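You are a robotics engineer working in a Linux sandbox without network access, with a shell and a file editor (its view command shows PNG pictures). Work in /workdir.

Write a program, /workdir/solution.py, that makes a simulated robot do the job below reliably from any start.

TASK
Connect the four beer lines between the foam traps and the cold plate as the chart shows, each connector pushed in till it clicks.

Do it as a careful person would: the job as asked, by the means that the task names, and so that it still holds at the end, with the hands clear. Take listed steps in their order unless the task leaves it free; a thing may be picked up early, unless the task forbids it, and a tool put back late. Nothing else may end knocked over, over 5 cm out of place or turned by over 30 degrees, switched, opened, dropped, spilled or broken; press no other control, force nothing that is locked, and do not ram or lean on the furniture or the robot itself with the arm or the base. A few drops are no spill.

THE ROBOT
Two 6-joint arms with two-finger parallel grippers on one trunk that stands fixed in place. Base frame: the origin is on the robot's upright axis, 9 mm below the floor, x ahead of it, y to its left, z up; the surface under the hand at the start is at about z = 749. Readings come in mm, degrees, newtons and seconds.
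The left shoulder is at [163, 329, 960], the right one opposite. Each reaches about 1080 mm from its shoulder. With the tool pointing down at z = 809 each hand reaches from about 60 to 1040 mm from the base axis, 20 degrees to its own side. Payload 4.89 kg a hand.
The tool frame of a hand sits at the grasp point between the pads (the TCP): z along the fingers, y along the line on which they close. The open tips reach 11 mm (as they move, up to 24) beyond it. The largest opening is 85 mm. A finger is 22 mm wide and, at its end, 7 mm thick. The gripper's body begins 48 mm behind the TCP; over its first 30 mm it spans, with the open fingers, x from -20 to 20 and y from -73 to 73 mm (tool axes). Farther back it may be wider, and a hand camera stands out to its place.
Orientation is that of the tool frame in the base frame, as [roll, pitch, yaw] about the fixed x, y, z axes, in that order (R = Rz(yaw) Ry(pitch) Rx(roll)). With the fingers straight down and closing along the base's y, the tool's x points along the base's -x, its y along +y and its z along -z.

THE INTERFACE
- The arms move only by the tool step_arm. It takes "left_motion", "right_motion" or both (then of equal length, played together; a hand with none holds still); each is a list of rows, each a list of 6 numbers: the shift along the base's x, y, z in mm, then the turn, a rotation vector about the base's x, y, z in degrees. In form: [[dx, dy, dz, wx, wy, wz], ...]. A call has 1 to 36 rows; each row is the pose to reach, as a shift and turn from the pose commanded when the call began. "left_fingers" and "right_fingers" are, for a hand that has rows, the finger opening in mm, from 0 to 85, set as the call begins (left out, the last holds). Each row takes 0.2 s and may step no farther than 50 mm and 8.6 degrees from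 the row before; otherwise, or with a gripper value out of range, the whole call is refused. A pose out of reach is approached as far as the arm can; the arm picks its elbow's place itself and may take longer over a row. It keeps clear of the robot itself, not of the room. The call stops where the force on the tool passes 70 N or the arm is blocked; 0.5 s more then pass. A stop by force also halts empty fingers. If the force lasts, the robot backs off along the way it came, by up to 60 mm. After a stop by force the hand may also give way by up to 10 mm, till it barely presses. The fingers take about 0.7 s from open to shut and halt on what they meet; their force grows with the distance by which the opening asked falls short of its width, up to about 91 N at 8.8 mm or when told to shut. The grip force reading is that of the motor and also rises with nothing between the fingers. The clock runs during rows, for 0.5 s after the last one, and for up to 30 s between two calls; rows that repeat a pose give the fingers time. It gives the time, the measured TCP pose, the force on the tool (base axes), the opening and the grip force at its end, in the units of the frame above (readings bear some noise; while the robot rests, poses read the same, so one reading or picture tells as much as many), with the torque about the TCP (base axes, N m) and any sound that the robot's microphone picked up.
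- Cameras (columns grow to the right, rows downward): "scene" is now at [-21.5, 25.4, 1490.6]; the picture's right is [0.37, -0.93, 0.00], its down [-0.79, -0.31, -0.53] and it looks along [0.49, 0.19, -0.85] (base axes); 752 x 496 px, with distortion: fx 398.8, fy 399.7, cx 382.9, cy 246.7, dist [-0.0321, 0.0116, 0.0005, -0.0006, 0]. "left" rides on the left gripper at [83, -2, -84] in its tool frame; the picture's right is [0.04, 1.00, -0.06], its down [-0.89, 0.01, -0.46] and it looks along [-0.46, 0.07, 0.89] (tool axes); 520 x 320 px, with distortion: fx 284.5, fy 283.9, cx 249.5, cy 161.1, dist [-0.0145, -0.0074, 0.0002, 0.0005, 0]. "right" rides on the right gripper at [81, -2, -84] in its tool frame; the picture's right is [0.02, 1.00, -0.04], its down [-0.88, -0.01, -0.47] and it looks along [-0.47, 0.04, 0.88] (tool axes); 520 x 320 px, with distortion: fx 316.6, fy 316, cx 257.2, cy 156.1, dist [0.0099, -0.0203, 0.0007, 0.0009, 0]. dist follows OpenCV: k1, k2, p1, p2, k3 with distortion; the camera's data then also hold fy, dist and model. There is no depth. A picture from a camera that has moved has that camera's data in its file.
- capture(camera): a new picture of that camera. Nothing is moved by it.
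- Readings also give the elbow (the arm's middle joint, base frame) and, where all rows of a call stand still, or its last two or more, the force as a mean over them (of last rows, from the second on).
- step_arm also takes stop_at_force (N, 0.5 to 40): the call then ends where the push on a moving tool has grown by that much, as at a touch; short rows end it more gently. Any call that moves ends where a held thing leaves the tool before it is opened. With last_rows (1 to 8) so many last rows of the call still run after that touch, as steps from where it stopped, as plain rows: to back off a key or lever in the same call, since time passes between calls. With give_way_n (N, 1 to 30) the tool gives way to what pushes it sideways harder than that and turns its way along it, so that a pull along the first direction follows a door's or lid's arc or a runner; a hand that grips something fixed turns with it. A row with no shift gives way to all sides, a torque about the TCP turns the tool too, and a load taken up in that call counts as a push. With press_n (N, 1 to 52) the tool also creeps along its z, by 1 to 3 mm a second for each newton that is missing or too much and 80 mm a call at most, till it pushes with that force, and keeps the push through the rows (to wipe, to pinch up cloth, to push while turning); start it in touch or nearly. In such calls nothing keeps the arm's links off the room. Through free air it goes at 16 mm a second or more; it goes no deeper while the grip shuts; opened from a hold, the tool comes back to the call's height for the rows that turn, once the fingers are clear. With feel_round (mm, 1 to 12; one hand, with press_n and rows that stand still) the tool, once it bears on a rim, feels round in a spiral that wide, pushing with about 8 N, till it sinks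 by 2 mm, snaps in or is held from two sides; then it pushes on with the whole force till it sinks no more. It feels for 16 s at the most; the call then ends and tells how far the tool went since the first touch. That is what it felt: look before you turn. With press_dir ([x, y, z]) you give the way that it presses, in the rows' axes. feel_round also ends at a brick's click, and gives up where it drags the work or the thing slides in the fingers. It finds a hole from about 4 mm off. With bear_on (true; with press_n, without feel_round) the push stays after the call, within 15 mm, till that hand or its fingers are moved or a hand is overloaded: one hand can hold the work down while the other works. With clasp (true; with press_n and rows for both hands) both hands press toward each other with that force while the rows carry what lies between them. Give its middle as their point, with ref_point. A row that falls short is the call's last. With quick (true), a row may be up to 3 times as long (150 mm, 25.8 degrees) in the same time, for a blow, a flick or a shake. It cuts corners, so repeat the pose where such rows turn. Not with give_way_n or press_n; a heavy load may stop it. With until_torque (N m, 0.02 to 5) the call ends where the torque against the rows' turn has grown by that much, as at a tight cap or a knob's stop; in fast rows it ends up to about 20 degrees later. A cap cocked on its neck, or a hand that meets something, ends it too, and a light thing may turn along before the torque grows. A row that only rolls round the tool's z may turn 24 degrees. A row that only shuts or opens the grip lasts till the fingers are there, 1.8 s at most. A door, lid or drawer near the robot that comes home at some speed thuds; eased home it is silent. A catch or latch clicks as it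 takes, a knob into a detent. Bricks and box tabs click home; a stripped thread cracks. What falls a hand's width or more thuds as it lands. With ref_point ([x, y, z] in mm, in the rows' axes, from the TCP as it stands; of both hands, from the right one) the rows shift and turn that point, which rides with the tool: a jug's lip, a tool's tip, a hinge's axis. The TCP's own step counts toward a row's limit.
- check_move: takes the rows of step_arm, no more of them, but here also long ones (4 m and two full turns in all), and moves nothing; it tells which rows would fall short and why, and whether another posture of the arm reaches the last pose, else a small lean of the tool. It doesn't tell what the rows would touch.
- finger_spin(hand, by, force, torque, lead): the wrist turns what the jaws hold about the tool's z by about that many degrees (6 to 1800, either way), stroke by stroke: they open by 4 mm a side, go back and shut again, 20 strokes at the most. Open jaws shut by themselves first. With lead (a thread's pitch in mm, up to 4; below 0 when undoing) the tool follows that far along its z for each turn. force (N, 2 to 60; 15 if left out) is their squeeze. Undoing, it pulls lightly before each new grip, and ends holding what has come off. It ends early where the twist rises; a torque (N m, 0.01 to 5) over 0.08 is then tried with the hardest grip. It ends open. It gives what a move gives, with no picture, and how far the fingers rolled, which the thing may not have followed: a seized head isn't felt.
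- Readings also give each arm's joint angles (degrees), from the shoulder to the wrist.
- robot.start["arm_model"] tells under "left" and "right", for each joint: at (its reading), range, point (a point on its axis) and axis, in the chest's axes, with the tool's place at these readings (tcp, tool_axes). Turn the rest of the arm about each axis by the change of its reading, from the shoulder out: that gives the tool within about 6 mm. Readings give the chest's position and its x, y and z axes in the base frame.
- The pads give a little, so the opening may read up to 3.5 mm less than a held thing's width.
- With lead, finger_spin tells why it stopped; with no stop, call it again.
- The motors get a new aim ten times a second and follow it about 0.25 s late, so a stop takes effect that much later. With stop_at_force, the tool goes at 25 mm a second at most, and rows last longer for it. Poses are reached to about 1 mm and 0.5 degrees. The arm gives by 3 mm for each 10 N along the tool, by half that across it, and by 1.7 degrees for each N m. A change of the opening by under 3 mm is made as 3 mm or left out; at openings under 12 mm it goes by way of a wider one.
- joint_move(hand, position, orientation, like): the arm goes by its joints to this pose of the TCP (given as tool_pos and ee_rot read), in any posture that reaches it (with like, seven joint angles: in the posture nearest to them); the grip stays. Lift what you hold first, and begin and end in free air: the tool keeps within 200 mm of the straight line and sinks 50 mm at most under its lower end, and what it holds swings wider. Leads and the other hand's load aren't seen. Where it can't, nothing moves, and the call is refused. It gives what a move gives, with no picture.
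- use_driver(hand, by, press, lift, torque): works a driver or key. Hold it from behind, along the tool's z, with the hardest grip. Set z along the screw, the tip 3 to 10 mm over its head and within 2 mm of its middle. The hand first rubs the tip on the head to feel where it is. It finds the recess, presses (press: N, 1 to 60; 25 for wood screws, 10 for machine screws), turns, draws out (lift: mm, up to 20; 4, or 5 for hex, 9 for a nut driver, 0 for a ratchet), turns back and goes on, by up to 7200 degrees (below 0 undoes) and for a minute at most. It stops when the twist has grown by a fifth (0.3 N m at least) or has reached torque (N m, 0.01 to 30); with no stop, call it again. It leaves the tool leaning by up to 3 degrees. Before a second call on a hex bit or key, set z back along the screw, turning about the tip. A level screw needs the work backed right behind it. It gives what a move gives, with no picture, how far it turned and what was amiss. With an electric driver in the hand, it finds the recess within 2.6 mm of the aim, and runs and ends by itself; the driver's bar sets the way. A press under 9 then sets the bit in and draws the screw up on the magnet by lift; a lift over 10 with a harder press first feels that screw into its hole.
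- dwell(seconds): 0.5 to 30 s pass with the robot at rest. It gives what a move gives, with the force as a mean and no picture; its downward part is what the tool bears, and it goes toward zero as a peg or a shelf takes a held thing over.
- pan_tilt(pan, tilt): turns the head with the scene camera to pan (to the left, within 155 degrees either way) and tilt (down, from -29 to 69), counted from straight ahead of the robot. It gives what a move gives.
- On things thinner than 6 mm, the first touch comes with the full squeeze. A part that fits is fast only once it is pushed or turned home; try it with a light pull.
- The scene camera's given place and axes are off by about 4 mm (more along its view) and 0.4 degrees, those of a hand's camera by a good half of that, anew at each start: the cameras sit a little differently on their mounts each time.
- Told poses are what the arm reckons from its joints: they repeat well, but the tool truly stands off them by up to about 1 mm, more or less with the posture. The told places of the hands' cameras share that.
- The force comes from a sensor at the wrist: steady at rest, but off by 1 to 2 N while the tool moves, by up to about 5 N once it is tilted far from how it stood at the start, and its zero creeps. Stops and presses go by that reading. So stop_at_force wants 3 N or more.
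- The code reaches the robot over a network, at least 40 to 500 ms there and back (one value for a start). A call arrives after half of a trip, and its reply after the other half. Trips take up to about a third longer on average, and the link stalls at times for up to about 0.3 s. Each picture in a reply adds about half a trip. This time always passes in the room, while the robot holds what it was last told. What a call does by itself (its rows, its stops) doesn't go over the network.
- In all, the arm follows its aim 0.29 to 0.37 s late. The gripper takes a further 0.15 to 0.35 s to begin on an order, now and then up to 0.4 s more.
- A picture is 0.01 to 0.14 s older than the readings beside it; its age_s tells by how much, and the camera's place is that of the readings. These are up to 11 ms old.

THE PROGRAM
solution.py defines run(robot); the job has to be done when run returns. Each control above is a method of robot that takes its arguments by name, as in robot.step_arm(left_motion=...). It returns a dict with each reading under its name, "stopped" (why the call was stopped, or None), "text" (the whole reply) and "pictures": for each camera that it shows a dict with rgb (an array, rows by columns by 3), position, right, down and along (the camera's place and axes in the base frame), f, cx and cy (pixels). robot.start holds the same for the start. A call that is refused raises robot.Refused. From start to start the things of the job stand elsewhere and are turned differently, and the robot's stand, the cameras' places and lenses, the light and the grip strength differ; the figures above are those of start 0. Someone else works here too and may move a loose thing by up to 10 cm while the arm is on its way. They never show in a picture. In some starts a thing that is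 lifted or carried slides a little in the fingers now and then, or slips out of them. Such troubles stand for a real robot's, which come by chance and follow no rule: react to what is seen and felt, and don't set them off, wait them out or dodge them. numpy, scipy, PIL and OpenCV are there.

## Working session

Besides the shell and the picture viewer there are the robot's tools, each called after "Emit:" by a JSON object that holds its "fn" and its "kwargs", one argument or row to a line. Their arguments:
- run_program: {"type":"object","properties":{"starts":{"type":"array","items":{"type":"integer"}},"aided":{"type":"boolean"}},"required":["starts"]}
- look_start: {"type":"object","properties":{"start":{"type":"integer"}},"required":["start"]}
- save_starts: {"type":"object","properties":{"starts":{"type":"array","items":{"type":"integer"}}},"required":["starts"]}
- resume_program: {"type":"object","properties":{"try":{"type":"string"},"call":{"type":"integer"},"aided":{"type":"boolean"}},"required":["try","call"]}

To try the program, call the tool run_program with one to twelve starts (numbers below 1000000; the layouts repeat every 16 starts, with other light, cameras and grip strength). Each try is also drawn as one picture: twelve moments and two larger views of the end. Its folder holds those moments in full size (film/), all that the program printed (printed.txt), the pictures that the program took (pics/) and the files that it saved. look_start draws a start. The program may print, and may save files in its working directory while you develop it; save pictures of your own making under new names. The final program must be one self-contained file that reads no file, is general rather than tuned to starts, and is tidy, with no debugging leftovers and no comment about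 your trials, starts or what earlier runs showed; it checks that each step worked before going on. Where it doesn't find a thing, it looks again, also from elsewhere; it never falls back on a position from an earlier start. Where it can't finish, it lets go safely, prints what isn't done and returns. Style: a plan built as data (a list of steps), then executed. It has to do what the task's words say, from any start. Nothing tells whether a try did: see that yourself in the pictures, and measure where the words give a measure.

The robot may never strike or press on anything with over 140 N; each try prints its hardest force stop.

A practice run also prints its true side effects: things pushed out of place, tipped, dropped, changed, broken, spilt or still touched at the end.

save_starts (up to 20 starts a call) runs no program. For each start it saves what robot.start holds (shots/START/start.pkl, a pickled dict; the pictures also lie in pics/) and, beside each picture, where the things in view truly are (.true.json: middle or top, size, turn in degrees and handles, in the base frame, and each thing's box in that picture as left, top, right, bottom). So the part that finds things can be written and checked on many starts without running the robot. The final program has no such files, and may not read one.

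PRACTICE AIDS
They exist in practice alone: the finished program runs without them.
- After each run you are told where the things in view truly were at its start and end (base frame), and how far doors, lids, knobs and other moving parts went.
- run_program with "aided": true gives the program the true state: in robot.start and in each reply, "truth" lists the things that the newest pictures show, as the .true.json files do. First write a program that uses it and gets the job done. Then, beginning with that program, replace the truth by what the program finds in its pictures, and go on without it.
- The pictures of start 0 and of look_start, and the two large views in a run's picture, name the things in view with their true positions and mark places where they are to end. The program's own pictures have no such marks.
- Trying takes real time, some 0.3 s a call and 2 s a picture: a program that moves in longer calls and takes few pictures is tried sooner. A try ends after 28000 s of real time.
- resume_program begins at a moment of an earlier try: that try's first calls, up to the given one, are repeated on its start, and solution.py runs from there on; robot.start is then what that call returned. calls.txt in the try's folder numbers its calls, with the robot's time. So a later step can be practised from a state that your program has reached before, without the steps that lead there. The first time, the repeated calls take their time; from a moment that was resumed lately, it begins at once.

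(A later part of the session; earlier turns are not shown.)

Emit:
{"fn": "run_program", "kwargs": {
  "starts": [112,113,114,115,116,117,118,119]
}}

```text
start 112: the program ran to its end; ended at 853 s after 502 calls; force stops 0; side effects: none; picture: runs/039_start112/film.png
truly, at the start (base frame, mm): red beer line middle [407.0, 242.0, 753.0]; red connector middle [379.0, 487.0, 757.0], turned -174.0 degrees; red connector middle [425.0, -4.0, 757.0], turned 180.0 degrees; yellow beer line middle [277.0, 203.0, 753.0]; yellow connector middle [287.0, 446.0, 757.0], turned -16.0 degrees; yellow connector middle [280.0, -43.0, 757.0], turned 178.0 degrees; blue beer line middle [457.0, 284.0, 753.0]; blue connector middle [464.0, 529.0, 757.0], turned 175.0 degrees; blue connector middle [486.0, 42.0, 757.0], turned 6.0 degrees; white beer line middle [329.0, 306.0, 753.0]; white connector middle [333.0, 552.0, 757.0], turned 180.0 degrees; white connector middle [325.0, 60.0, 757.0], turned -4.0 degrees; whisky box middle [460.0, -117.0, 766.0], turned -91.0 degrees; shortbread box middle [537.0, -122.0, 766.0], turned -87.0 degrees; whisky box middle [384.0, -131.0, 766.0], turned -87.0 degrees; line chart middle [742.0, 248.0, 884.0], turned -94.0 degrees
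truly, at the end (base frame, mm): red beer line middle [385.0, 295.0, 770.0]; red connector middle [485.0, 461.0, 789.0], turned 166.0 degrees; red connector middle [491.0, 151.0, 789.0], turned -42.0 degrees; yellow beer line middle [369.0, 292.0, 772.0]; yellow connector middle [486.0, 411.0, 789.0], turned 92.0 degrees; yellow connector middle [490.0, 201.0, 789.0], turned 81.0 degrees; blue beer line middle [386.0, 199.0, 768.0]; blue connector middle [487.0, 362.0, 789.0], turned 98.0 degrees; blue connector middle [493.0, 53.0, 789.0], turned 84.0 degrees; white beer line middle [369.0, 194.0, 769.0]; white connector middle [488.0, 312.0, 788.0], turned 100.0 degrees; white connector middle [492.0, 102.0, 789.0], turned 76.0 degrees; whisky box middle [460.0, -117.0, 766.0], turned -91.0 degrees; whisky box middle [384.0, -131.0, 766.0], turned -87.0 degrees; shortbread box middle [537.0, -122.0, 766.0], turned -87.0 degrees; whisky box middle [318.0, -151.0, 766.0], turned -83.0 degrees
truly, parts that move: brown carton left bottom flap turns from 90 (shut) to 0 (open) degrees: 0 at the start, 0 to 0 on the way, 0 at the end
All four lines are connected as the chart shows.

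start 113: the program ran to its end; ended at 1218 s after 797 calls; force stops 0; side effects: none; picture: runs/039_start113/film.png
truly, at the start (base frame, mm): red beer line middle [370.0, 249.0, 743.0]; red connector middle [396.0, 493.0, 747.0], turned 161.0 degrees; red connector middle [356.0, 3.0, 747.0], turned 177.0 degrees; yellow beer line middle [248.0, 214.0, 743.0]; yellow connector middle [223.0, -31.0, 747.0], turned -172.0 degrees; blue beer line middle [416.0, 171.0, 743.0]; blue connector middle [435.0, 418.0, 747.0], turned 173.0 degrees; blue connector middle [420.0, -74.0, 747.0], turned -171.0 degrees; white beer line middle [284.0, 231.0, 743.0]; white connector middle [300.0, -14.0, 747.0], turned 2.0 degrees; line chart middle [746.0, 101.0, 880.0], turned -90.0 degrees; shortbread box middle [492.0, -184.0, 758.0], turned -87.0 degrees; tweed purse middle [597.0, -196.0, 752.0]; whisky box middle [412.0, -185.0, 758.0], turned -90.0 degrees; whisky box middle [342.0, -186.0, 758.0], turned -87.0 degrees
truly, at the end (base frame, mm): red beer line middle [348.0, 237.0, 762.0]; red connector middle [444.0, 406.0, 779.0], turned 138.0 degrees; red connector middle [449.0, 96.0, 779.0], turned -2.0 degrees; yellow beer line middle [324.0, 239.0, 763.0]; yellow connector middle [445.0, 356.0, 779.0], turned 92.0 degrees; yellow connector middle [448.0, 146.0, 779.0], turned 56.0 degrees; blue beer line middle [341.0, 149.0, 764.0]; blue connector middle [446.0, 305.0, 779.0], turned -89.0 degrees; blue connector middle [451.0, -5.0, 779.0], turned -90.0 degrees; white beer line middle [332.0, 127.0, 760.0]; white connector middle [447.0, 255.0, 779.0], turned 92.0 degrees; white connector middle [450.0, 45.0, 779.0], turned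 88.0 degrees; whisky box middle [342.0, -186.0, 758.0], turned -87.0 degrees; whisky box middle [412.0, -185.0, 758.0], turned -90.0 degrees; whisky box middle [272.0, -188.0, 758.0], turned -89.0 degrees; shortbread box middle [492.0, -184.0, 758.0], turned -87.0 degrees
truly, parts that move: brown carton left top flap turns from 90 (shut) to 0 (open) degrees: 0 at the start, 0 to 0 on the way, 0 at the end; brown carton left wall turns from 90 (shut) to 0 (open) degrees: 2 at the start, 2 to 2 on the way, 2 at the end
Trying again: could not push home the blue line's connector for PORTER: could not feel for the socket: the pin sinks in nowhere
All four lines are connected as the chart shows.

start 114: the program ran to its end; ended at 792 s after 593 calls; force stops 0; side effects: none; picture: runs/039_start114/film.png
truly, at the start (base frame, mm): red beer line middle [771.0, 135.0, 744.0]; red connector middle [885.0, 351.0, 745.0], turned 148.0 degrees; red connector middle [651.0, -79.0, 745.0], turned -30.0 degrees; yellow beer line middle [631.0, 120.0, 741.0]; yellow connector middle [676.0, 359.0, 745.0], turned 163.0 degrees; yellow connector middle [569.0, -117.0, 745.0], turned -20.0 degrees; blue beer line middle [758.0, 127.0, 743.0]; blue connector middle [824.0, 363.0, 744.0], turned -11.0 degrees; blue connector middle [695.0, -109.0, 744.0], turned 166.0 degrees; white beer line middle [665.0, 29.0, 741.0]; white connector middle [757.0, 256.0, 745.0], turned 150.0 degrees; white connector middle [609.0, -208.0, 745.0], turned 169.0 degrees; whisky box middle [544.0, -293.0, 755.0], turned -105.0 degrees; whisky box middle [612.0, -296.0, 755.0], turned -102.0 degrees; whisky box middle [680.0, -312.0, 755.0], turned -105.0 degrees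; shortbread box middle [750.0, -358.0, 756.0], turned -105.0 degrees
truly, at the end (base frame, mm): red beer line middle [720.0, 115.0, 762.0]; red connector middle [857.0, 249.0, 775.0], turned -100.0 degrees; red connector middle [787.0, -51.0, 775.0], turned -105.0 degrees; yellow beer line middle [702.0, 113.0, 760.0]; yellow connector middle [846.0, 202.0, 775.0], turned 83.0 degrees; yellow connector middle [798.0, -4.0, 775.0], turned 73.0 degrees; blue beer line middle [705.0, 32.0, 758.0]; blue connector middle [835.0, 155.0, 775.0], turned -110.0 degrees; blue connector middle [765.0, -145.0, 775.0], turned -102.0 degrees; white beer line middle [694.0, 54.0, 758.0]; white connector middle [824.0, 109.0, 775.0], turned 81.0 degrees; white connector middle [776.0, -98.0, 775.0], turned 68.0 degrees; whisky box middle [612.0, -296.0, 755.0], turned -102.0 degrees; whisky box middle [680.0, -312.0, 755.0], turned -105.0 degrees; whisky box middle [544.0, -293.0, 755.0], turned -105.0 degrees; shortbread box middle [750.0, -358.0, 756.0], turned -105.0 degrees
Trying again: could not take the red line's connector for ALE: the fingers stand 0 mm apart, 0 mm above their place
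Trying again: could not take the red line's connector for ALE: the fingers stand 4 mm apart, 1 mm above their place
Trying again: could not take the yellow line's connector for PALE: the fingers stand 23 mm apart, 3 mm above their place
Trying again: could not take the red line's connector for ALE: the fingers stand 22 mm apart, 3 mm above their place
All four lines are connected as the chart shows.

start 115: the program ran to its end; ended at 647 s after 464 calls; force stops 0; side effects: none; picture: runs/039_start115/film.png
truly, at the start (base frame, mm): red beer line middle [750.0, 122.0, 738.0]; red connector middle [832.0, 352.0, 742.0], turned 152.0 degrees; red connector middle [699.0, -113.0, 742.0], turned 155.0 degrees; yellow beer line middle [656.0, 71.0, 738.0]; yellow connector middle [694.0, 309.0, 742.0], turned -7.0 degrees; yellow connector middle [582.0, -162.0, 742.0], turned -174.0 degrees; blue beer line middle [822.0, 64.0, 738.0]; blue connector middle [855.0, 307.0, 742.0], turned 173.0 degrees; blue connector middle [763.0, -174.0, 742.0], turned 160.0 degrees; white beer line middle [686.0, 50.0, 738.0]; white connector middle [751.0, 285.0, 742.0], turned 158.0 degrees; white connector middle [646.0, -190.0, 742.0], turned -4.0 degrees; whisky box middle [561.0, -293.0, 752.0], turned -107.0 degrees; whisky box middle [639.0, -309.0, 752.0], turned -103.0 degrees; whisky box middle [707.0, -327.0, 752.0], turned -106.0 degrees; shortbread box middle [784.0, -348.0, 754.0], turned -103.0 degrees
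truly, at the end (base frame, mm): red beer line middle [759.0, 96.0, 753.0]; red connector middle [899.0, 229.0, 773.0], turned -120.0 degrees; red connector middle [821.0, -68.0, 773.0], turned -19.0 degrees; yellow beer line middle [741.0, 101.0, 756.0]; yellow connector middle [887.0, 183.0, 773.0], turned 134.0 degrees; yellow connector middle [833.0, -22.0, 773.0], turned 57.0 degrees; blue beer line middle [733.0, 7.0, 754.0]; blue connector middle [875.0, 136.0, 773.0], turned 112.0 degrees; blue connector middle [796.0, -162.0, 772.0], turned -97.0 degrees; white beer line middle [716.0, 5.0, 755.0]; white connector middle [862.0, 89.0, 773.0], turned 84.0 degrees; white connector middle [809.0, -115.0, 773.0], turned 67.0 degrees; whisky box middle [639.0, -309.0, 752.0], turned -103.0 degrees; whisky box middle [707.0, -327.0, 752.0], turned -106.0 degrees; whisky box middle [561.0, -293.0, 752.0], turned -107.0 degrees; shortbread box middle [784.0, -348.0, 754.0], turned -103.0 degrees
All four lines are connected as the chart shows.

start 116: the program ran to its end; ended at 716 s after 516 calls; force stops 0; side effects: none; picture: runs/039_start116/film.png
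truly, at the start (base frame, mm): 
truly, at the end (base frame, mm): 
Trying again: could not take the white line's connector for CIDER: the fingers stand 23 mm apart, 6 mm above their place
All four lines are connected as the chart shows.

start 117: the program ran to its end; ended at 737 s after 434 calls; force stops 0; side effects: none; picture: runs/039_start117/film.png
truly, at the start (base frame, mm): red beer line middle [607.0, 96.0, 750.0]; red connector middle [681.0, 328.0, 754.0], turned 173.0 degrees; red connector middle [516.0, -132.0, 754.0], turned 163.0 degrees; yellow beer line middle [527.0, 85.0, 750.0]; yellow connector middle [558.0, 322.0, 754.0], turned -2.0 degrees; yellow connector middle [444.0, -145.0, 754.0], turned 176.0 degrees; blue beer line middle [685.0, 71.0, 750.0]; blue connector middle [737.0, 309.0, 753.0], turned -169.0 degrees; blue connector middle [618.0, -165.0, 754.0], turned -16.0 degrees; white beer line middle [546.0, 65.0, 750.0]; white connector middle [622.0, 298.0, 754.0], turned 164.0 degrees; white connector middle [485.0, -171.0, 754.0], turned -11.0 degrees; whisky box middle [515.0, -298.0, 763.0], turned -103.0 degrees; whisky box middle [448.0, -281.0, 763.0], turned -105.0 degrees; whisky box middle [583.0, -316.0, 763.0], turned -106.0 degrees; shortbread box middle [661.0, -336.0, 764.0], turned -103.0 degrees
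truly, at the end (base frame, mm): red beer line middle [632.0, 113.0, 765.0]; red connector middle [772.0, 244.0, 785.0], turned -109.0 degrees; red connector middle [695.0, -55.0, 785.0], turned 19.0 degrees; yellow beer line middle [614.0, 114.0, 766.0]; yellow connector middle [759.0, 196.0, 785.0], turned 95.0 degrees; yellow connector middle [707.0, -8.0, 785.0], turned 58.0 degrees; blue beer line middle [609.0, 22.0, 764.0]; blue connector middle [747.0, 148.0, 785.0], turned 88.0 degrees; blue connector middle [670.0, -151.0, 785.0], turned 72.0 degrees; white beer line middle [590.0, 18.0, 765.0]; white connector middle [735.0, 101.0, 785.0], turned 97.0 degrees; white connector middle [682.0, -103.0, 785.0], turned 63.0 degrees; whisky box middle [515.0, -298.0, 763.0], turned -103.0 degrees; whisky box middle [583.0, -316.0, 763.0], turned -106.0 degrees; whisky box middle [448.0, -281.0, 763.0], turned -105.0 degrees; shortbread box middle [661.0, -336.0, 764.0], turned -103.0 degrees
All four lines are connected as the chart shows.

start 118: the program ran to its end; ended at 733 s after 607 calls; force stops 0; side effects: yellow line a on the floor; yellow line b on the floor; picture: runs/039_start118/film.png
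truly, at the start (base frame, mm): 
truly, at the end (base frame, mm): 
Stopped: could not connect the lines: there were too many tries. Not connected: the yellow line's connector for PALE, the yellow line's connector for socket 1.

start 119: the program ran to its end; ended at 801 s after 488 calls; force stops 0; side effects: none; picture: runs/039_start119/film.png
truly, at the start (base frame, mm): red beer line middle [418.0, 248.0, 740.0]; red connector middle [411.0, 493.0, 742.0], turned 2.0 degrees; red connector middle [452.0, 9.0, 742.0], turned -165.0 degrees; yellow beer line middle [348.0, 359.0, 738.0]; yellow connector middle [359.0, 115.0, 742.0], turned 174.0 degrees; blue beer line middle [460.0, 324.0, 738.0]; blue connector middle [434.0, 569.0, 742.0], turned -175.0 degrees; blue connector middle [490.0, 80.0, 742.0], turned -170.0 degrees; white beer line middle [414.0, 261.0, 738.0]; white connector middle [357.0, 496.0, 742.0], turned -172.0 degrees; white connector middle [493.0, 34.0, 742.0], turned -159.0 degrees; whisky box middle [497.0, -91.0, 754.0], turned -87.0 degrees; shortbread box middle [577.0, -84.0, 752.0], turned 96.0 degrees; whisky box middle [425.0, -119.0, 754.0], turned -85.0 degrees; tweed purse middle [672.0, -57.0, 747.0]; whisky box middle [344.0, -145.0, 754.0], turned -84.0 degrees
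truly, at the end (base frame, mm): red beer line middle [402.0, 327.0, 753.0]; red connector middle [491.0, 499.0, 774.0], turned -90.0 degrees; red connector middle [517.0, 192.0, 773.0], turned -80.0 degrees; yellow beer line middle [384.0, 325.0, 755.0]; yellow connector middle [495.0, 450.0, 773.0], turned 101.0 degrees; yellow connector middle [513.0, 240.0, 774.0], turned 89.0 degrees; blue beer line middle [411.0, 230.0, 753.0]; blue connector middle [499.0, 401.0, 773.0], turned 113.0 degrees; blue connector middle [525.0, 93.0, 774.0], turned -83.0 degrees; white beer line middle [392.0, 228.0, 757.0]; white connector middle [503.0, 352.0, 774.0], turned -109.0 degrees; white connector middle [521.0, 142.0, 774.0], turned 57.0 degrees; whisky box middle [497.0, -91.0, 754.0], turned -87.0 degrees; whisky box middle [425.0, -119.0, 754.0], turned -85.0 degrees; shortbread box middle [577.0, -84.0, 752.0], turned 96.0 degrees; whisky box middle [344.0, -145.0, 754.0], turned -84.0 degrees
truly, parts that move: brown carton left bottom flap turns from 90 (shut) to 0 (open) degrees: 0 at the start, 0 to 0 on the way, 0 at the end
All four lines are connected as the chart shows.
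```

```bash
cd /workdir && ls runs | tail -12 && ls runs/039_start118 && cat runs/039_start118/printed.txt && wc -l runs/039_start118/calls.txt && ls runs/039_start118/pics | wc -l
```

```text
038_start63
038_start72
038_start88
038_start93
039_start112
039_start113
039_start114
039_start115
039_start116
039_start117
039_start118
039_start119
calls.txt
film
film.png
pics
printed.txt
solution.py
Stopped: could not connect the lines: there were too many tries. Not connected: the yellow line's connector for PALE, the yellow line's connector for socket 1.
607 runs/039_start118/calls.txt
250
```

```bash
cd /workdir && cat src/70_job.py
```

```text
# ----------------------------------------------------------------------------------------- job

ROUNDS = 48
PIXEL_ERROR = 0.6
# While the sockets are hidden: shifts of the left and the right hand, and the head's pan and tilt.
RIG_SEARCH = (([0, 0, 150], [0, 0, 150], None), ([0, 0, 0], [0, -220, 0], None),
              ([0, 0, 0], [0, 0, 0], (15, 48)), ([60, -60, 100], [0, 0, 0], (30, 55)),
              ([0, 0, 0], [-60, -100, 80], (-5, 45)))
# Views of a row of sockets (yaw, roll, distance) and of the chart (left, distance, yaw).
ROW_VIEWS = ((0, 0, 300), (40, 0, 300), (-40, 0, 300), (0, 25, 320), (0, -25, 320), (0, 0, 220),
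             (25, 15, 280), (-25, 15, 280), (20, 0, 250), (-20, 0, 250), (0, 10, 350))
CHART_VIEWS = ((-70, 430, 0), (-70, 520, 0), (-30, 470, 20), (-110, 380, 10))
# Shifts (inward, left) of the view from above, for when a line does not show.
TABLE_VIEWS = ((0, 0), (-30, -40), (40, -20), (0, -70))
# Shifts (back, sideways) for the second view of a barrel.
SIDE_VIEWS = ((0, -90), (0, 90), (60, -115), (60, 115), (0, -65), (0, 65), (60, -85), (60, 85))


@dataclass(eq=False)
class Step:
    words: str
    action: object
    arguments: tuple = ()


def execute(steps):
    for step in steps:
        print('STEP', step.words)  #DBG
        try:
            step.action(*step.arguments)
        except Trouble as trouble:
            raise Trouble(f"could not {step.words}: {trouble}") from None


class Job:
    def __init__(self, robot):
        self.robot, self.arms = robot, Arms(robot)
        self.rig = self.planner = self.top = None
        self.lines, self.held, self.table_chroma = {}, {}, {}

    def use_rig(self, traps, plate):
        self.rig = Rig(traps, plate)
        self.planner = Planner(self.arms, self.rig)

    def partner(self, end):
        return next(other for other in self.lines[end.colour] if other is not end)

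    # moving about

    def make_room(self, hand, path):
        other = OTHER[hand]
        if not all(self.planner.hands_apart({**self.arms.aim, hand: pose}) for pose in path):
            if other in self.held:
                raise Trouble("the other hand is in the way")
            self.travel(other, self.planner.aside(other), 85, alone=True)

    def route(self, hand, goal, gap, alone=False):
        """A way to the goal that the arm can follow. The other hand steps aside if it has to."""
        for path in itertools.islice(self.planner.ways(hand, goal, gap), 0, 40, 8):
            if not alone:
                self.make_room(hand, path)
            if self.arms.can_follow(hand, path):
                return path
        raise Trouble(f"the {hand} hand finds no free way")

    def travel(self, hand, goal, gap, alone=False):
        """Take an empty hand to a pose through free air; its fingers open only on arrival."""
        narrow = min(gap, round(self.arms.gap(hand)))
        if abs(self.planner.swing(goal) - self.planner.swing(self.arms.aim[hand])) > 165:
            self.travel(hand, self.planner.overview(hand), narrow, alone)
        stopped = self.arms.go(hand, *self.route(hand, goal, narrow, alone), fingers=narrow)
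        if not stopped and self.arms.lag(hand) > 8:
            stopped = self.arms.go(hand, *[goal] * 5)
        if stopped or self.arms.lag(hand) > 8:
            self.arms.aim[hand] = self.arms.pose(hand)
            raise Trouble(f"the {hand} hand did not arrive ({stopped})")
        if gap > narrow + 3:
            self.arms.set_fingers(hand, gap)

    def park(self, shift=(0.0, 0.0)):
        for hand in HANDS:
            goal = self.planner.overview(hand, shift)
            if np.abs(self.arms.aim[hand].row_to(goal)).max() > 3 or self.arms.gap(hand) < 80:
                self.travel(hand, goal, 85)

    def rise(self, hand, gap):
        """Let go and draw the fingers up, opening wider. If a line hangs on, give it slack."""
        self.held.pop(hand, None)
        self.arms.set_fingers(hand, gap)
        clear = self.arms.aim[hand].drawn_back(18)
        up = max(125 - self.rig.frame.local(clear.position)[2], 0) * UP
        for opening in (42, 60, 85):
            self.arms.go(hand, clear, step=20)
            if all(self.planner.fits(hand, pose, opening) for pose in (clear, clear.shifted(up))):
                gap = opening
            if not self.arms.go(hand, clear.shifted(up), fingers=gap, step=20, stop_at_force=8):
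                return
            print('  hooked', self.arms.force(hand))  #DBG
            slack = clear.shifted(20 * ahead(heading_of(self.arms.force(hand))))
            if self.planner.fits(hand, slack, gap):
                clear = slack

    # looking

    def find_rig(self):
        height = TABLE_GUESS + SOCKET_HEIGHT
        pair = find_row_pair(View(self.robot.start["pictures"]["scene"]), height)
        for left, right, head in RIG_SEARCH:
            if pair is None:
                self.arms.move({hand: [self.arms.aim[hand].shifted(shift)]
                                for hand, shift in zip(HANDS, (left, right))})
                if head:
                    self.robot.pan_tilt(pan=head[0], tilt=head[1])
                pair = find_row_pair(self.arms.look("scene"), height)
        if pair is None:
            raise Trouble("no two rows of four sockets are in sight")
        self.use_rig(*pair)
        self.arms.move({hand: [self.planner.overview(hand)] for hand in HANDS})

    def measure_row(self, hand):
        """Fit the sockets' places, and the camera's seat on the hand, to several views."""
        row, sightings, error = self.rig.rows[hand], [], np.inf
        for number, (yaw, roll, distance) in enumerate(ROW_VIEWS):
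            if number > 5 and len(sightings) >= 20 and error <= PIXEL_ERROR:
                break
            axes = tool_axes(row.heading + yaw, LEAN, roll)
            poses = [self.arms.viewpoint(hand, row.point(0, left, 0), axes, distance, 29)
                     for left in (0, -50, 50, -100)]
            try:
                pose = next(pose for pose in poses if self.planner.fits(hand, pose, 20, 12.0))
                self.travel(hand, pose, 20)
            except (StopIteration, Trouble):
                continue
            view = self.arms.look(hand)
            rows = [row] if len(sightings) >= 7 else find_rows(view, row.middle[2])
            seen = next((r for r in rows if np.linalg.norm(r.middle - row.middle) < 35), None)
            if seen:
                pixels = enumerate(socket_pixel(view, seen, socket) for socket in seen.sockets)
                sightings += [(view, k, pixel) for k, pixel in pixels if pixel is not None]
            if len(sightings) >= 7:
                row, self.arms.correction[hand], error = fit_row(sightings, row)
        print(hand, number, len(sightings), row.middle, round(row.heading, 1), round(row.pitch, 2), round(error, 2))  #DBG
        if len(sightings) < 10 or error > PIXEL_ERROR:
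            raise Trouble("the views of the sockets do not agree")
        self.use_rig(*{**self.rig.rows, hand: row}.values())
        self.travel(hand, self.planner.overview(hand), 85)

    def chart_views(self):
        frame = self.rig.frame
        for left, distance, yaw in CHART_VIEWS:
            for lean in (22, 30, 40):
                pose = self.arms.viewpoint("right", frame.point(CHART_SETBACK, left, 130),
                                           tool_axes(frame.heading + yaw, lean), distance, 22)
                if (self.planner.fits("right", pose, 85, 12.0)
                        and self.arms.can_follow("right", [pose])):
                    self.travel("right", pose, 85)
                    yield self.arms.look("right")
                    break
            self.travel("right", self.planner.aside("right"), 85)
            yield self.arms.look("scene")

    def learn_chart(self):
        readings = (read_chart(view, self.rig.frame) for view in self.chart_views())
        chart = next(filter(None, readings), None)
        if chart is None:
            raise Trouble("no view shows its eight dots")
        self.lines = {colour: [End(colour, hand, socket) for hand, socket in zip(HANDS, sockets)]
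                      for colour, sockets in chart.items()}
        print(chart)  #DBG

    def fingers(self):
        return [self.arms.pose(hand).to_base(finger_points(self.arms.gap(hand), side))
                for hand in HANDS for side in (-1, 1)]

    def draw(self, top, camera, view):
        self.table_chroma[camera] = top.add(view, self.rig.outlines() + self.fingers(),
                                            self.table_chroma.get(camera))

    def check_plugs(self, hand, view):
        for end in itertools.chain(*self.lines.values()):
            mouth = Row(self.rig.socket(end.hand, end.socket), self.rig.frame.heading)
            if end.hand == hand and end.plugged and looks_empty(view, mouth, self.fingers()):
                print(f"Trying again: {end} has come out")
                end.plugged, end.half_in = False, True
                del self.rig.plugs[hand, end.socket]

    def survey(self, shift):
        """Look down with both hands: check what is plugged in and find the ends that are loose."""
        self.park(shift)
        self.top = TopView(self.rig.frame, *WORK_AREA, 2.0)
        for hand in HANDS:
            view = self.arms.look(hand)
            self.draw(self.top, hand, view)
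            self.check_plugs(hand, view)
        for ends in self.lines.values():
            if not all(end.plugged for end in ends):
                self.find_ends(ends)

    def plugged_piece(self, end):
        centre = self.rig.socket(end.hand, end.socket) - BARREL_LENGTH / 2 * self.rig.frame.inward
        return Piece(end.colour, np.r_[centre[:2], self.rig.table + BARREL_RADIUS],
                     self.rig.frame.heading, 1.0)

    def loose_connectors(self, top, colour):
        home = [self.plugged_piece(end).centre for end in self.lines[colour] if end.plugged]
        return [piece for piece in top.barrels[colour][:4]
                if all(np.linalg.norm(piece.centre - place) > 30 for place in home)]

    def find_ends(self, ends):
        """Begin at a plugged end or the clearest barrel; its tube leads to the other end."""
        loose = [end for end in ends if not end.plugged]
        seen = [(piece, self.top.follow(piece))
                for piece in self.loose_connectors(self.top, ends[0].colour)]
        seen = sorted((pair for pair in seen if len(pair[1]) >= 3),
                      key=lambda pair: -pair[0].score - len(pair[1]) / 50)
        if len(loose) == 1:
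            found, tube = [], self.top.follow(self.plugged_piece(self.partner(loose[0])))
        else:
            found, seen, tube = seen[:1], seen[1:], seen[0][1] if seen else []
        if tube:
            rest = TUBE_LENGTH - len(tube) * TUBE_STEP + 70
            seen = [pair for pair in seen
                    if np.linalg.norm(pair[0].centre - tube[-1].centre) < rest]
        if len(tube) > 10:
            seen.append((None, [replace(bit, heading=bit.heading + 180) for bit in tube[:8:-1]]))
        found += seen[:1]
        found.sort(key=lambda pair: -self.rig.frame.local((pair[0] or pair[1][0]).centre)[1])
        if len(found) < len(loose):
            found = [(None, [])] * len(loose)
        for end, (connector, tube) in zip(loose, found):
            end.connector, end.tube = connector, tube
            print(' ', end.colour, end.hand, connector and (self.rig.frame.local(connector.centre), round(wrap(connector.heading - self.rig.frame.heading)), round(float(connector.score), 2)), len(tube))  #DBG

    def glimpse(self, grip):
        """The piece of a grip as its hand sees it now, or None, and the map round it."""
        middle = self.rig.frame.local(grip.piece.centre)[:2]
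        top = TopView(self.rig.frame, middle - 140, middle + 140, 1.0)
        self.draw(top, grip.hand, self.arms.look(grip.hand))
        if grip.piece.radius == TUBE_RADIUS:
            return top.tube_near(grip.piece), top
        return min(self.loose_connectors(top, grip.end.colour), default=None,
                   key=lambda piece: np.linalg.norm(piece.centre - grip.piece.centre)), top

    def see_piece(self, grip):
        """Look from above a grip. The fingers may hide or shade the piece; then they move away."""
        for back, gap in ((0, 36), (25, 85), (90, 85)):
            pose = grip.hover.drawn_back(back)
            if self.planner.fits(grip.hand, pose, gap):
                self.travel(grip.hand, pose, gap)
                piece, top = self.glimpse(grip)
                if grip.piece.radius > TUBE_RADIUS:
                    grip.end.connector = piece
                if piece:
                    return piece, top
                print('  not seen', back)  #DBG
        raise Trouble("it is not there")

    def look_closely(self, grip):
        """Hover over a grip, see how the end lies now, and give the grip that suits that."""
        for look in range(3):
            piece, top = self.see_piece(grip)
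            better = self.grip_like(grip, piece, top)
            print('  close', piece and (piece.centre, (piece.centre - grip.piece.centre), round(wrap(piece.heading - grip.piece.heading)), round(float(piece.score), 2)), better and (better.lean, better.gap, round(better.cost, 1)), TRUTH(grip.end.colour))  #DBG
            turned = np.linalg.norm(turn_between(grip.pose.axes, better.pose.axes)) > 20
            if np.linalg.norm(piece.centre - grip.piece.centre) < 15 and (look or not turned):
                if grip.firm:
                    better = self.look_from_aside(better, top)
                self.travel(grip.hand, better.hover, 36)
                return better
            grip = better
        raise Trouble("it is somewhere else at each look")

    def grip_like(self, grip, piece, top):
        grip = self.planner.best_grip(grip.end, piece, top, grip.firm, [grip.hand])
        if not grip:
            raise Trouble("there is no room for the fingers")
        return grip

    def look_from_aside(self, grip, top):
        """A bent tube can stand a barrel on its pin, which only a second view shows."""
        hand, above = grip.hand, self.arms.aim[grip.hand]
        for back, out in SIDE_VIEWS:
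            pose = above.shifted(SIDE[hand] * out * ahead(grip.piece.heading + 90)).drawn_back(back)
            if (self.planner.fits(hand, pose, 36, 10.0)
                    and self.planner.hands_apart({**self.arms.aim, hand: pose})):
                self.travel(hand, pose, 36)
                second, _ = self.glimpse(grip)
                print('  aside', out, bool(second))  #DBG
                if second:
                    piece, rise = on_its_pin(grip.piece, second)
                    return replace(self.grip_like(grip, piece, top), propped_by=rise)
        return grip

    # handling

    def take(self, grip):
        try:
            grip = self.look_closely(grip)
            self.close_on(grip)
        except Trouble:
            grip.end.misses.append((grip.piece.centre, grip.firm))
< truncated lines 302-319 >
...hand).shifted(UP))

    def close_on(self, grip):
        arms, hand, piece = self.arms, grip.hand, grip.piece
        grip = replace(grip, pose=grip.pose.shifted(grip.propped_by * UP))
        arms.go(hand, grip.hover.toward(grip.near, 0.4), grip.near, fingers=grip.gap, step=20)
        short = self.land(grip)
        if short > 2.5 and grip.gap > 2 * piece.radius + 8:
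            grip = replace(grip, gap=2 * piece.radius + 5)
            arms.go(hand, grip.near, fingers=grip.gap, step=5)
            short = self.land(grip)
        if short < (2.5 if grip.firm else 10):
            if grip.propped_by:
                self.press_level(grip)
            arms.set_fingers(hand, 3.5 if piece.radius == TUBE_RADIUS else 10.5 * grip.by_the_tips)
            arms.go(hand, arms.aim[hand])
        gap, pose = arms.gap(hand), arms.pose(hand)
        print('  took', round(short, 1), gap, arms.force(hand), np.array(grip.pose.row_to(pose)))  #DBG
        loose_gaps = max(piece.radius - 1.2, EMPTY_GAP + 0.2), 2 * piece.radius + 3
        least, most = BARREL_GAPS if grip.firm else loose_gaps
        if not least < gap < most:
            self.rise(hand, grip.gap)
            raise Trouble(f"the fingers stand {gap:.0f} mm apart, {short:.0f} mm above their place")
        across = unit(pose.axes[:, 1] * [1, 1, 0])
        centre = piece.centre - across * pose.to_tool(piece.centre)[1] / (across @ pose.axes[:, 1])
        if grip.firm:
            centre[2] = self.rig.table + gap / 2
            arms.go(hand, pose.shifted(2 * UP))
        self.held[hand] = replace(grip, pose=pose, piece=replace(piece, centre=centre))

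    def take_from_socket(self, end):
        """Feel for a connector that may sit loose in its socket, and draw it out to begin anew."""
        hand, piece, inward = end.hand, self.plugged_piece(end), self.rig.frame.inward
        end.half_in = False
        pose = grip_pose(piece, (-3, 0), piece.heading, 16, 0)
        grip = Grip(end, hand, piece, firm=True, lean=16, gap=28, pose=pose, cost=0)
        mouth = self.mouth(grip)
        self.travel(hand, mouth.shifted(7 * inward).drawn_back(50), grip.gap)
        self.arms.go(hand, mouth.shifted(7 * inward), step=5, stop_at_force=7)
        self.arms.set_fingers(hand, 0)
        self.held[hand] = grip
        self.check_grips()
        self.arms.go(hand, mouth.shifted(-12 * inward), step=3)

    def check_grips(self):
        for hand, grip in list(self.held.items()):
            gap = self.arms.gap(hand)
            if gap < (BARREL_GAPS[0] if grip.firm else EMPTY_GAP):
                raise Trouble(f"{grip.end} has slipped; the fingers are {gap:.0f} mm apart")

    def haul(self, paths):
        """Move hands that hold a line. Go on after a jolt, but stop if the line keeps pulling."""
        rows = self.arms.rows(paths, 25)
        for _ in range(3):
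            stopped = self.arms.move(rows, stop_at_force=16)
            self.check_grips()
            if not stopped:
                return
            print('  jolt', [self.arms.force(hand) for hand in paths])  #DBG
            if any(np.linalg.norm(self.arms.force(hand)) > 4 for hand in paths):
                break
            rows = self.arms.still_ahead(rows)
        raise Trouble("the line does not come along")

    def lift(self, hands, height):
        """Draw held ends back from under whatever lies on their pins, and raise them."""
        paths = {}
        for hand in hands:
            grip, pose = self.held[hand], self.arms.aim[hand]
            up = max(grip.pose.position[2] + height - pose.position[2], 0.0) * UP
            for back in (14 * (up[2] > height - 5), 0):
                paths[hand] = [pose.shifted(share * up - back * ahead(grip.piece.heading))
                               for share in (0.25, 1.0)]
                if all(self.planner.fits(hand, pose, 16) for pose in paths[hand]):
                    break
        self.haul(paths)

    def slide_out(self, hand):
        """Draw a barrel a short way with the finger tips. It counts as a miss if it stays put."""
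        grip = self.held[hand]
        grip.end.misses.append((grip.piece.centre, False))
        for length in (32, 24, 16, 8):
            goal = grip.pose.shifted(length * unit(grip.slant) + UP)
            if self.planner.fits(hand, goal, grip.gap):
                self.arms.go(hand, goal, step=5, stop_at_force=8)
                break
        self.rise(hand, grip.gap)

    def loop(self, colour):
        return self.rig.loop(*(end.socket for end in self.lines[colour]))

    def lay_down(self, hand):
        """Lift the held end clear, trail it onto a free part of the table and let go."""
        grip, other = self.held[hand], self.partner(self.held[hand].end)
        far_end = self.plugged_piece(other) if other.plugged else other.outermost or grip.piece
        if OTHER[hand] in self.held:
            far_end = replace(far_end, centre=self.arms.aim[OTHER[hand]].position)
        loops = np.vstack([self.loop(colour) for colour in COLOURS if colour != other.colour])
        tied = other.plugged or OTHER[hand] in self.held
        places = self.planner.resting_poses(grip, self.top, far_end, tied, loops)
        height, trail = 55 + 0.8 * grip.lead, 0.6 * grip.lead
        # Trailing a hanging end out pushes the far end back, which must not go over the edge.
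        if not tied and self.rig.frame.local(far_end.centre)[0] < BRINK + trail:
            height, trail = min(height, 100), 0
        self.lift([hand], height)
        for pose, way in itertools.islice(places, 0, 40, 5):
            try:
                path = self.route(hand, pose.shifted(height * UP + trail * way), 16)
            except Trouble:
                continue
            print('  lay', self.rig.frame.local(pose.position + grip.lead * way), np.array(grip.pose.row_to(pose)))  #DBG
            self.haul({hand: path})
            self.arms.go(hand, pose.shifted(0.7 * UP), step=5, stop_at_force=8)
            self.rise(hand, grip.gap)
            grip.end.connector = Piece(other.colour, pose.position + grip.lead * way,
                                       heading_of(way), 0.0)
            grip.end.laid_at.append(grip.end.connector.centre)
            return
        raise Trouble("there is no free place for it")

    def move_clear(self, hand):
        if self.held[hand].by_the_tips:
            self.slide_out(hand)
        else:
            self.lay_down(hand)

    def carry(self):
        """Lift the held ends and turn them toward their sockets."""
        self.lift(list(self.held), CARRY_HEIGHT)
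        goals = {hand: self.planner.standby(self.mouth(grip)) for hand, grip in self.held.items()}
        left = self.rig.frame.left
        while len(goals) == 2 and not self.planner.hands_apart(
                {"left": goals["left"], "right": goals["right"].shifted(40 * left)}):
            goals["right"] = goals["right"].shifted(-15 * left)
        self.haul({hand: self.route(hand, goal, 16, alone=len(goals) == 2)
                   for hand, goal in goals.items()})

    def mouth(self, grip):
        pose = self.planner.mouth(grip)
        if pose is None:
            raise Trouble("the socket is out of reach with this grip")
        return pose

    def plug(self, hand):
        grip, mouth = self.held[hand], self.mouth(self.held[hand])
        self.haul({hand: [self.planner.standby(mouth), mouth.shifted(-9 * self.rig.frame.inward)]})
        insertion = Insertion(self.planner, grip, mouth)
        try:
            execute([Step("feel for the socket", insertion.find_socket),
                     Step("ease the pin in", insertion.ease_in),
                     Step("push till it clicks", insertion.push_home),
                     Step("try it with a light pull", insertion.pull)])
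        except Trouble:
            insertion.withdraw()
            grip.end.half_in = not insertion.holds_barrel()
            raise
        self.rise(hand, 28)
        grip.end.plugged = True
        self.rig.add_plug(hand, grip.end.socket)
        self.stand_off(hand)

    def stand_off(self, hand):
        self.travel(hand, self.planner.overview(hand), 85, alone=True)

    def free_hands(self):
        """Lay down whatever is held, or failing that lower it where it is, and let go."""
        for hand in list(self.held):
            moved = np.linalg.norm(self.arms.pose(hand).position - self.held[hand].pose.position)
            if self.arms.gap(hand) < EMPTY_GAP or moved < 4:
                self.rise(hand, self.held[hand].gap)
            else:
                self.held[hand].firm = False
        for hand in list(self.held):
            try:
                self.lay_down(hand)
            except Trouble:
                if hand in self.held and self.arms.gap(hand) > EMPTY_GAP:
                    pose = self.arms.aim[hand]
                    drop = pose.position[2] - self.held[hand].pose.position[2] - 2
                    self.arms.go(hand, pose.shifted(-drop * UP), step=4, stop_at_force=6)
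                self.rise(hand, 28)

    def rescue_plan(self):
        """If one of two held ends has slipped, the other goes in, so the line cannot slide away."""
        kept = [grip for hand, grip in self.held.items() if self.arms.gap(hand) > EMPTY_GAP]
        if len(self.held) < 2 or len(kept) != 1:
            return []
        return [Step("open the empty hand", self.rise, (OTHER[kept[0].hand], 28)),
                Step("take it out of the way", self.stand_off, (OTHER[kept[0].hand],)),
                Step(f"carry {kept[0].end} to its socket", self.carry),
                Step(f"push home {kept[0].end}", self.plug, (kept[0].hand,))]

    def give_up(self):
        with contextlib.suppress(Trouble):
            self.free_hands()
            if self.planner:
                self.park()

    # deciding

    def in_the_way(self, ends):
        """The loose connectors of other lines that this line's loop would cover."""
        loop = self.loop(ends[0].colour)
        return [end for end in self.loose_ends() if end not in ends and end.connector
                and np.linalg.norm(loop - end.connector.centre, axis=1).min() < 27]

    def line_cost(self, loose):
        """A line that is half done goes first, then those that lie on top or nearer the blocks."""
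        tube = np.array([piece.centre for end in loose for piece in end.tube])
        above = {end.colour for end in self.loose_ends()} - {loose[0].colour}
        covered = sum(self.top.at(self.top.paint[name], tube).sum() for name in above) / len(loose)
        return (min(covered, 4) - self.rig.frame.local(tube)[:, 0].mean() / 25
                + 2 * sum(len(end.misses) for end in loose) - 10 * (len(loose) == 1))

    def by_the_face(self, end):
        return self.rig.frame.local(end.outermost.centre)[0] > -60

    def first_to_move(self, end):
        """Moving one end may push the other off the table, so an end at the brink comes first."""
        other = self.partner(end)
        if other.connector and not other.plugged and len(other.misses) < 2:
            if self.rig.frame.local(other.connector.centre)[0] < BRINK:
                return other
        return end

    def line_plan(self, ends):
        """The cost and the steps of the next thing to do for a line, or None if there is none."""
        loose = [end for end in ends if not end.plugged]
        for end in loose:
            if end.half_in:
                return -np.inf, [Step(f"take {end} from its socket", self.take_from_socket, (end,)),
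                                 Step(f"push home {end}", self.plug, (end.hand,))]
        if not loose or not all(end.tube for end in loose):
            return None
        grips = [self.planner.firm_grip(end, self.top) for end in loose]
        awkward = [end for end, grip in zip(loose, grips) if not grip]
        covered = [end for end in self.in_the_way(ends) if not end.laid_at and not end.misses]
        shifts = [self.planner.any_grip(self.first_to_move(end), self.top)
                  for end in awkward or covered]
        cost = (self.line_cost(loose) + sum(grip.cost / 2 for grip in grips + shifts if grip)
                + 4 * len(awkward) + 12 * shifts.count(None))
        if any(shifts) and any(map(self.by_the_face, awkward)):
            cost -= 12
        else:
            cost += 7 * len(self.in_the_way(ends))
        print('  plan', ends[0].colour, round(cost, 1), [g and (g.lean, round(g.cost, 1)) for g in grips], [g and (g.end.colour, g.hand, g.piece.radius, g.lean, round(g.cost, 1)) for g in shifts])  #DBG
        if any(shifts):
            grip = min(filter(None, shifts), key=lambda grip: grip.cost)
            return cost, [Step(f"take {grip.end}", self.take, (grip,)),
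                          Step(f"lay {grip.end} in the clear", self.move_clear, (grip.hand,))]
        grips = [grip for grip in grips if grip]
        if len(grips) == 2 and not self.planner.hands_apart({g.hand: g.pose for g in grips}):
            grips = grips[:1]
        steps = [Step(f"take {grip.end}", self.take, (grip,)) for grip in grips]
        steps += [Step(f"carry the {ends[0].colour} line to its sockets", self.carry)]
        steps += [Step(f"push home {grip.end}", self.plug, (grip.hand,)) for grip in grips]
        return (cost, steps) if grips else None

    def loose_ends(self):
        return [end for ends in self.lines.values() for end in ends if not end.plugged]

    def connect_lines(self):
        """Look, carry out the cheapest plan, and look again, till no end is loose."""
        shifts = itertools.cycle(TABLE_VIEWS)
        shift = next(shifts)
        for _ in range(ROUNDS):
            try:
                self.survey(shift)
                if not self.loose_ends():
                    return
                plans = list(filter(None, map(self.line_plan, self.lines.values())))
                if plans:
                    execute(min(plans, key=lambda plan: plan[0])[1])
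                else:
                    shift = next(shifts)
            except Trouble as trouble:
                print(f"Trying again: {trouble}")
                with contextlib.suppress(Trouble):
                    execute(self.rescue_plan())
                self.free_hands()
        raise Trouble("there were too many tries")


def run(robot):
    job = Job(robot)
    plan = [Step("find the foam traps and the cold plate", job.find_rig),
            Step("measure the foam traps' sockets", job.measure_row, ("left",)),
            Step("measure the cold plate's sockets", job.measure_row, ("right",)),
            Step("read the chart", job.learn_chart),
            Step("connect the lines", job.connect_lines)]
    try:
        execute(plan)
        print("All four lines are connected as the chart shows.")
    except Trouble as trouble:
        job.give_up()
        left_over = ", ".join(map(str, job.loose_ends())) if job.lines else "all four lines"
        print(f"Stopped: {trouble}. Not connected: {left_over}.")
```

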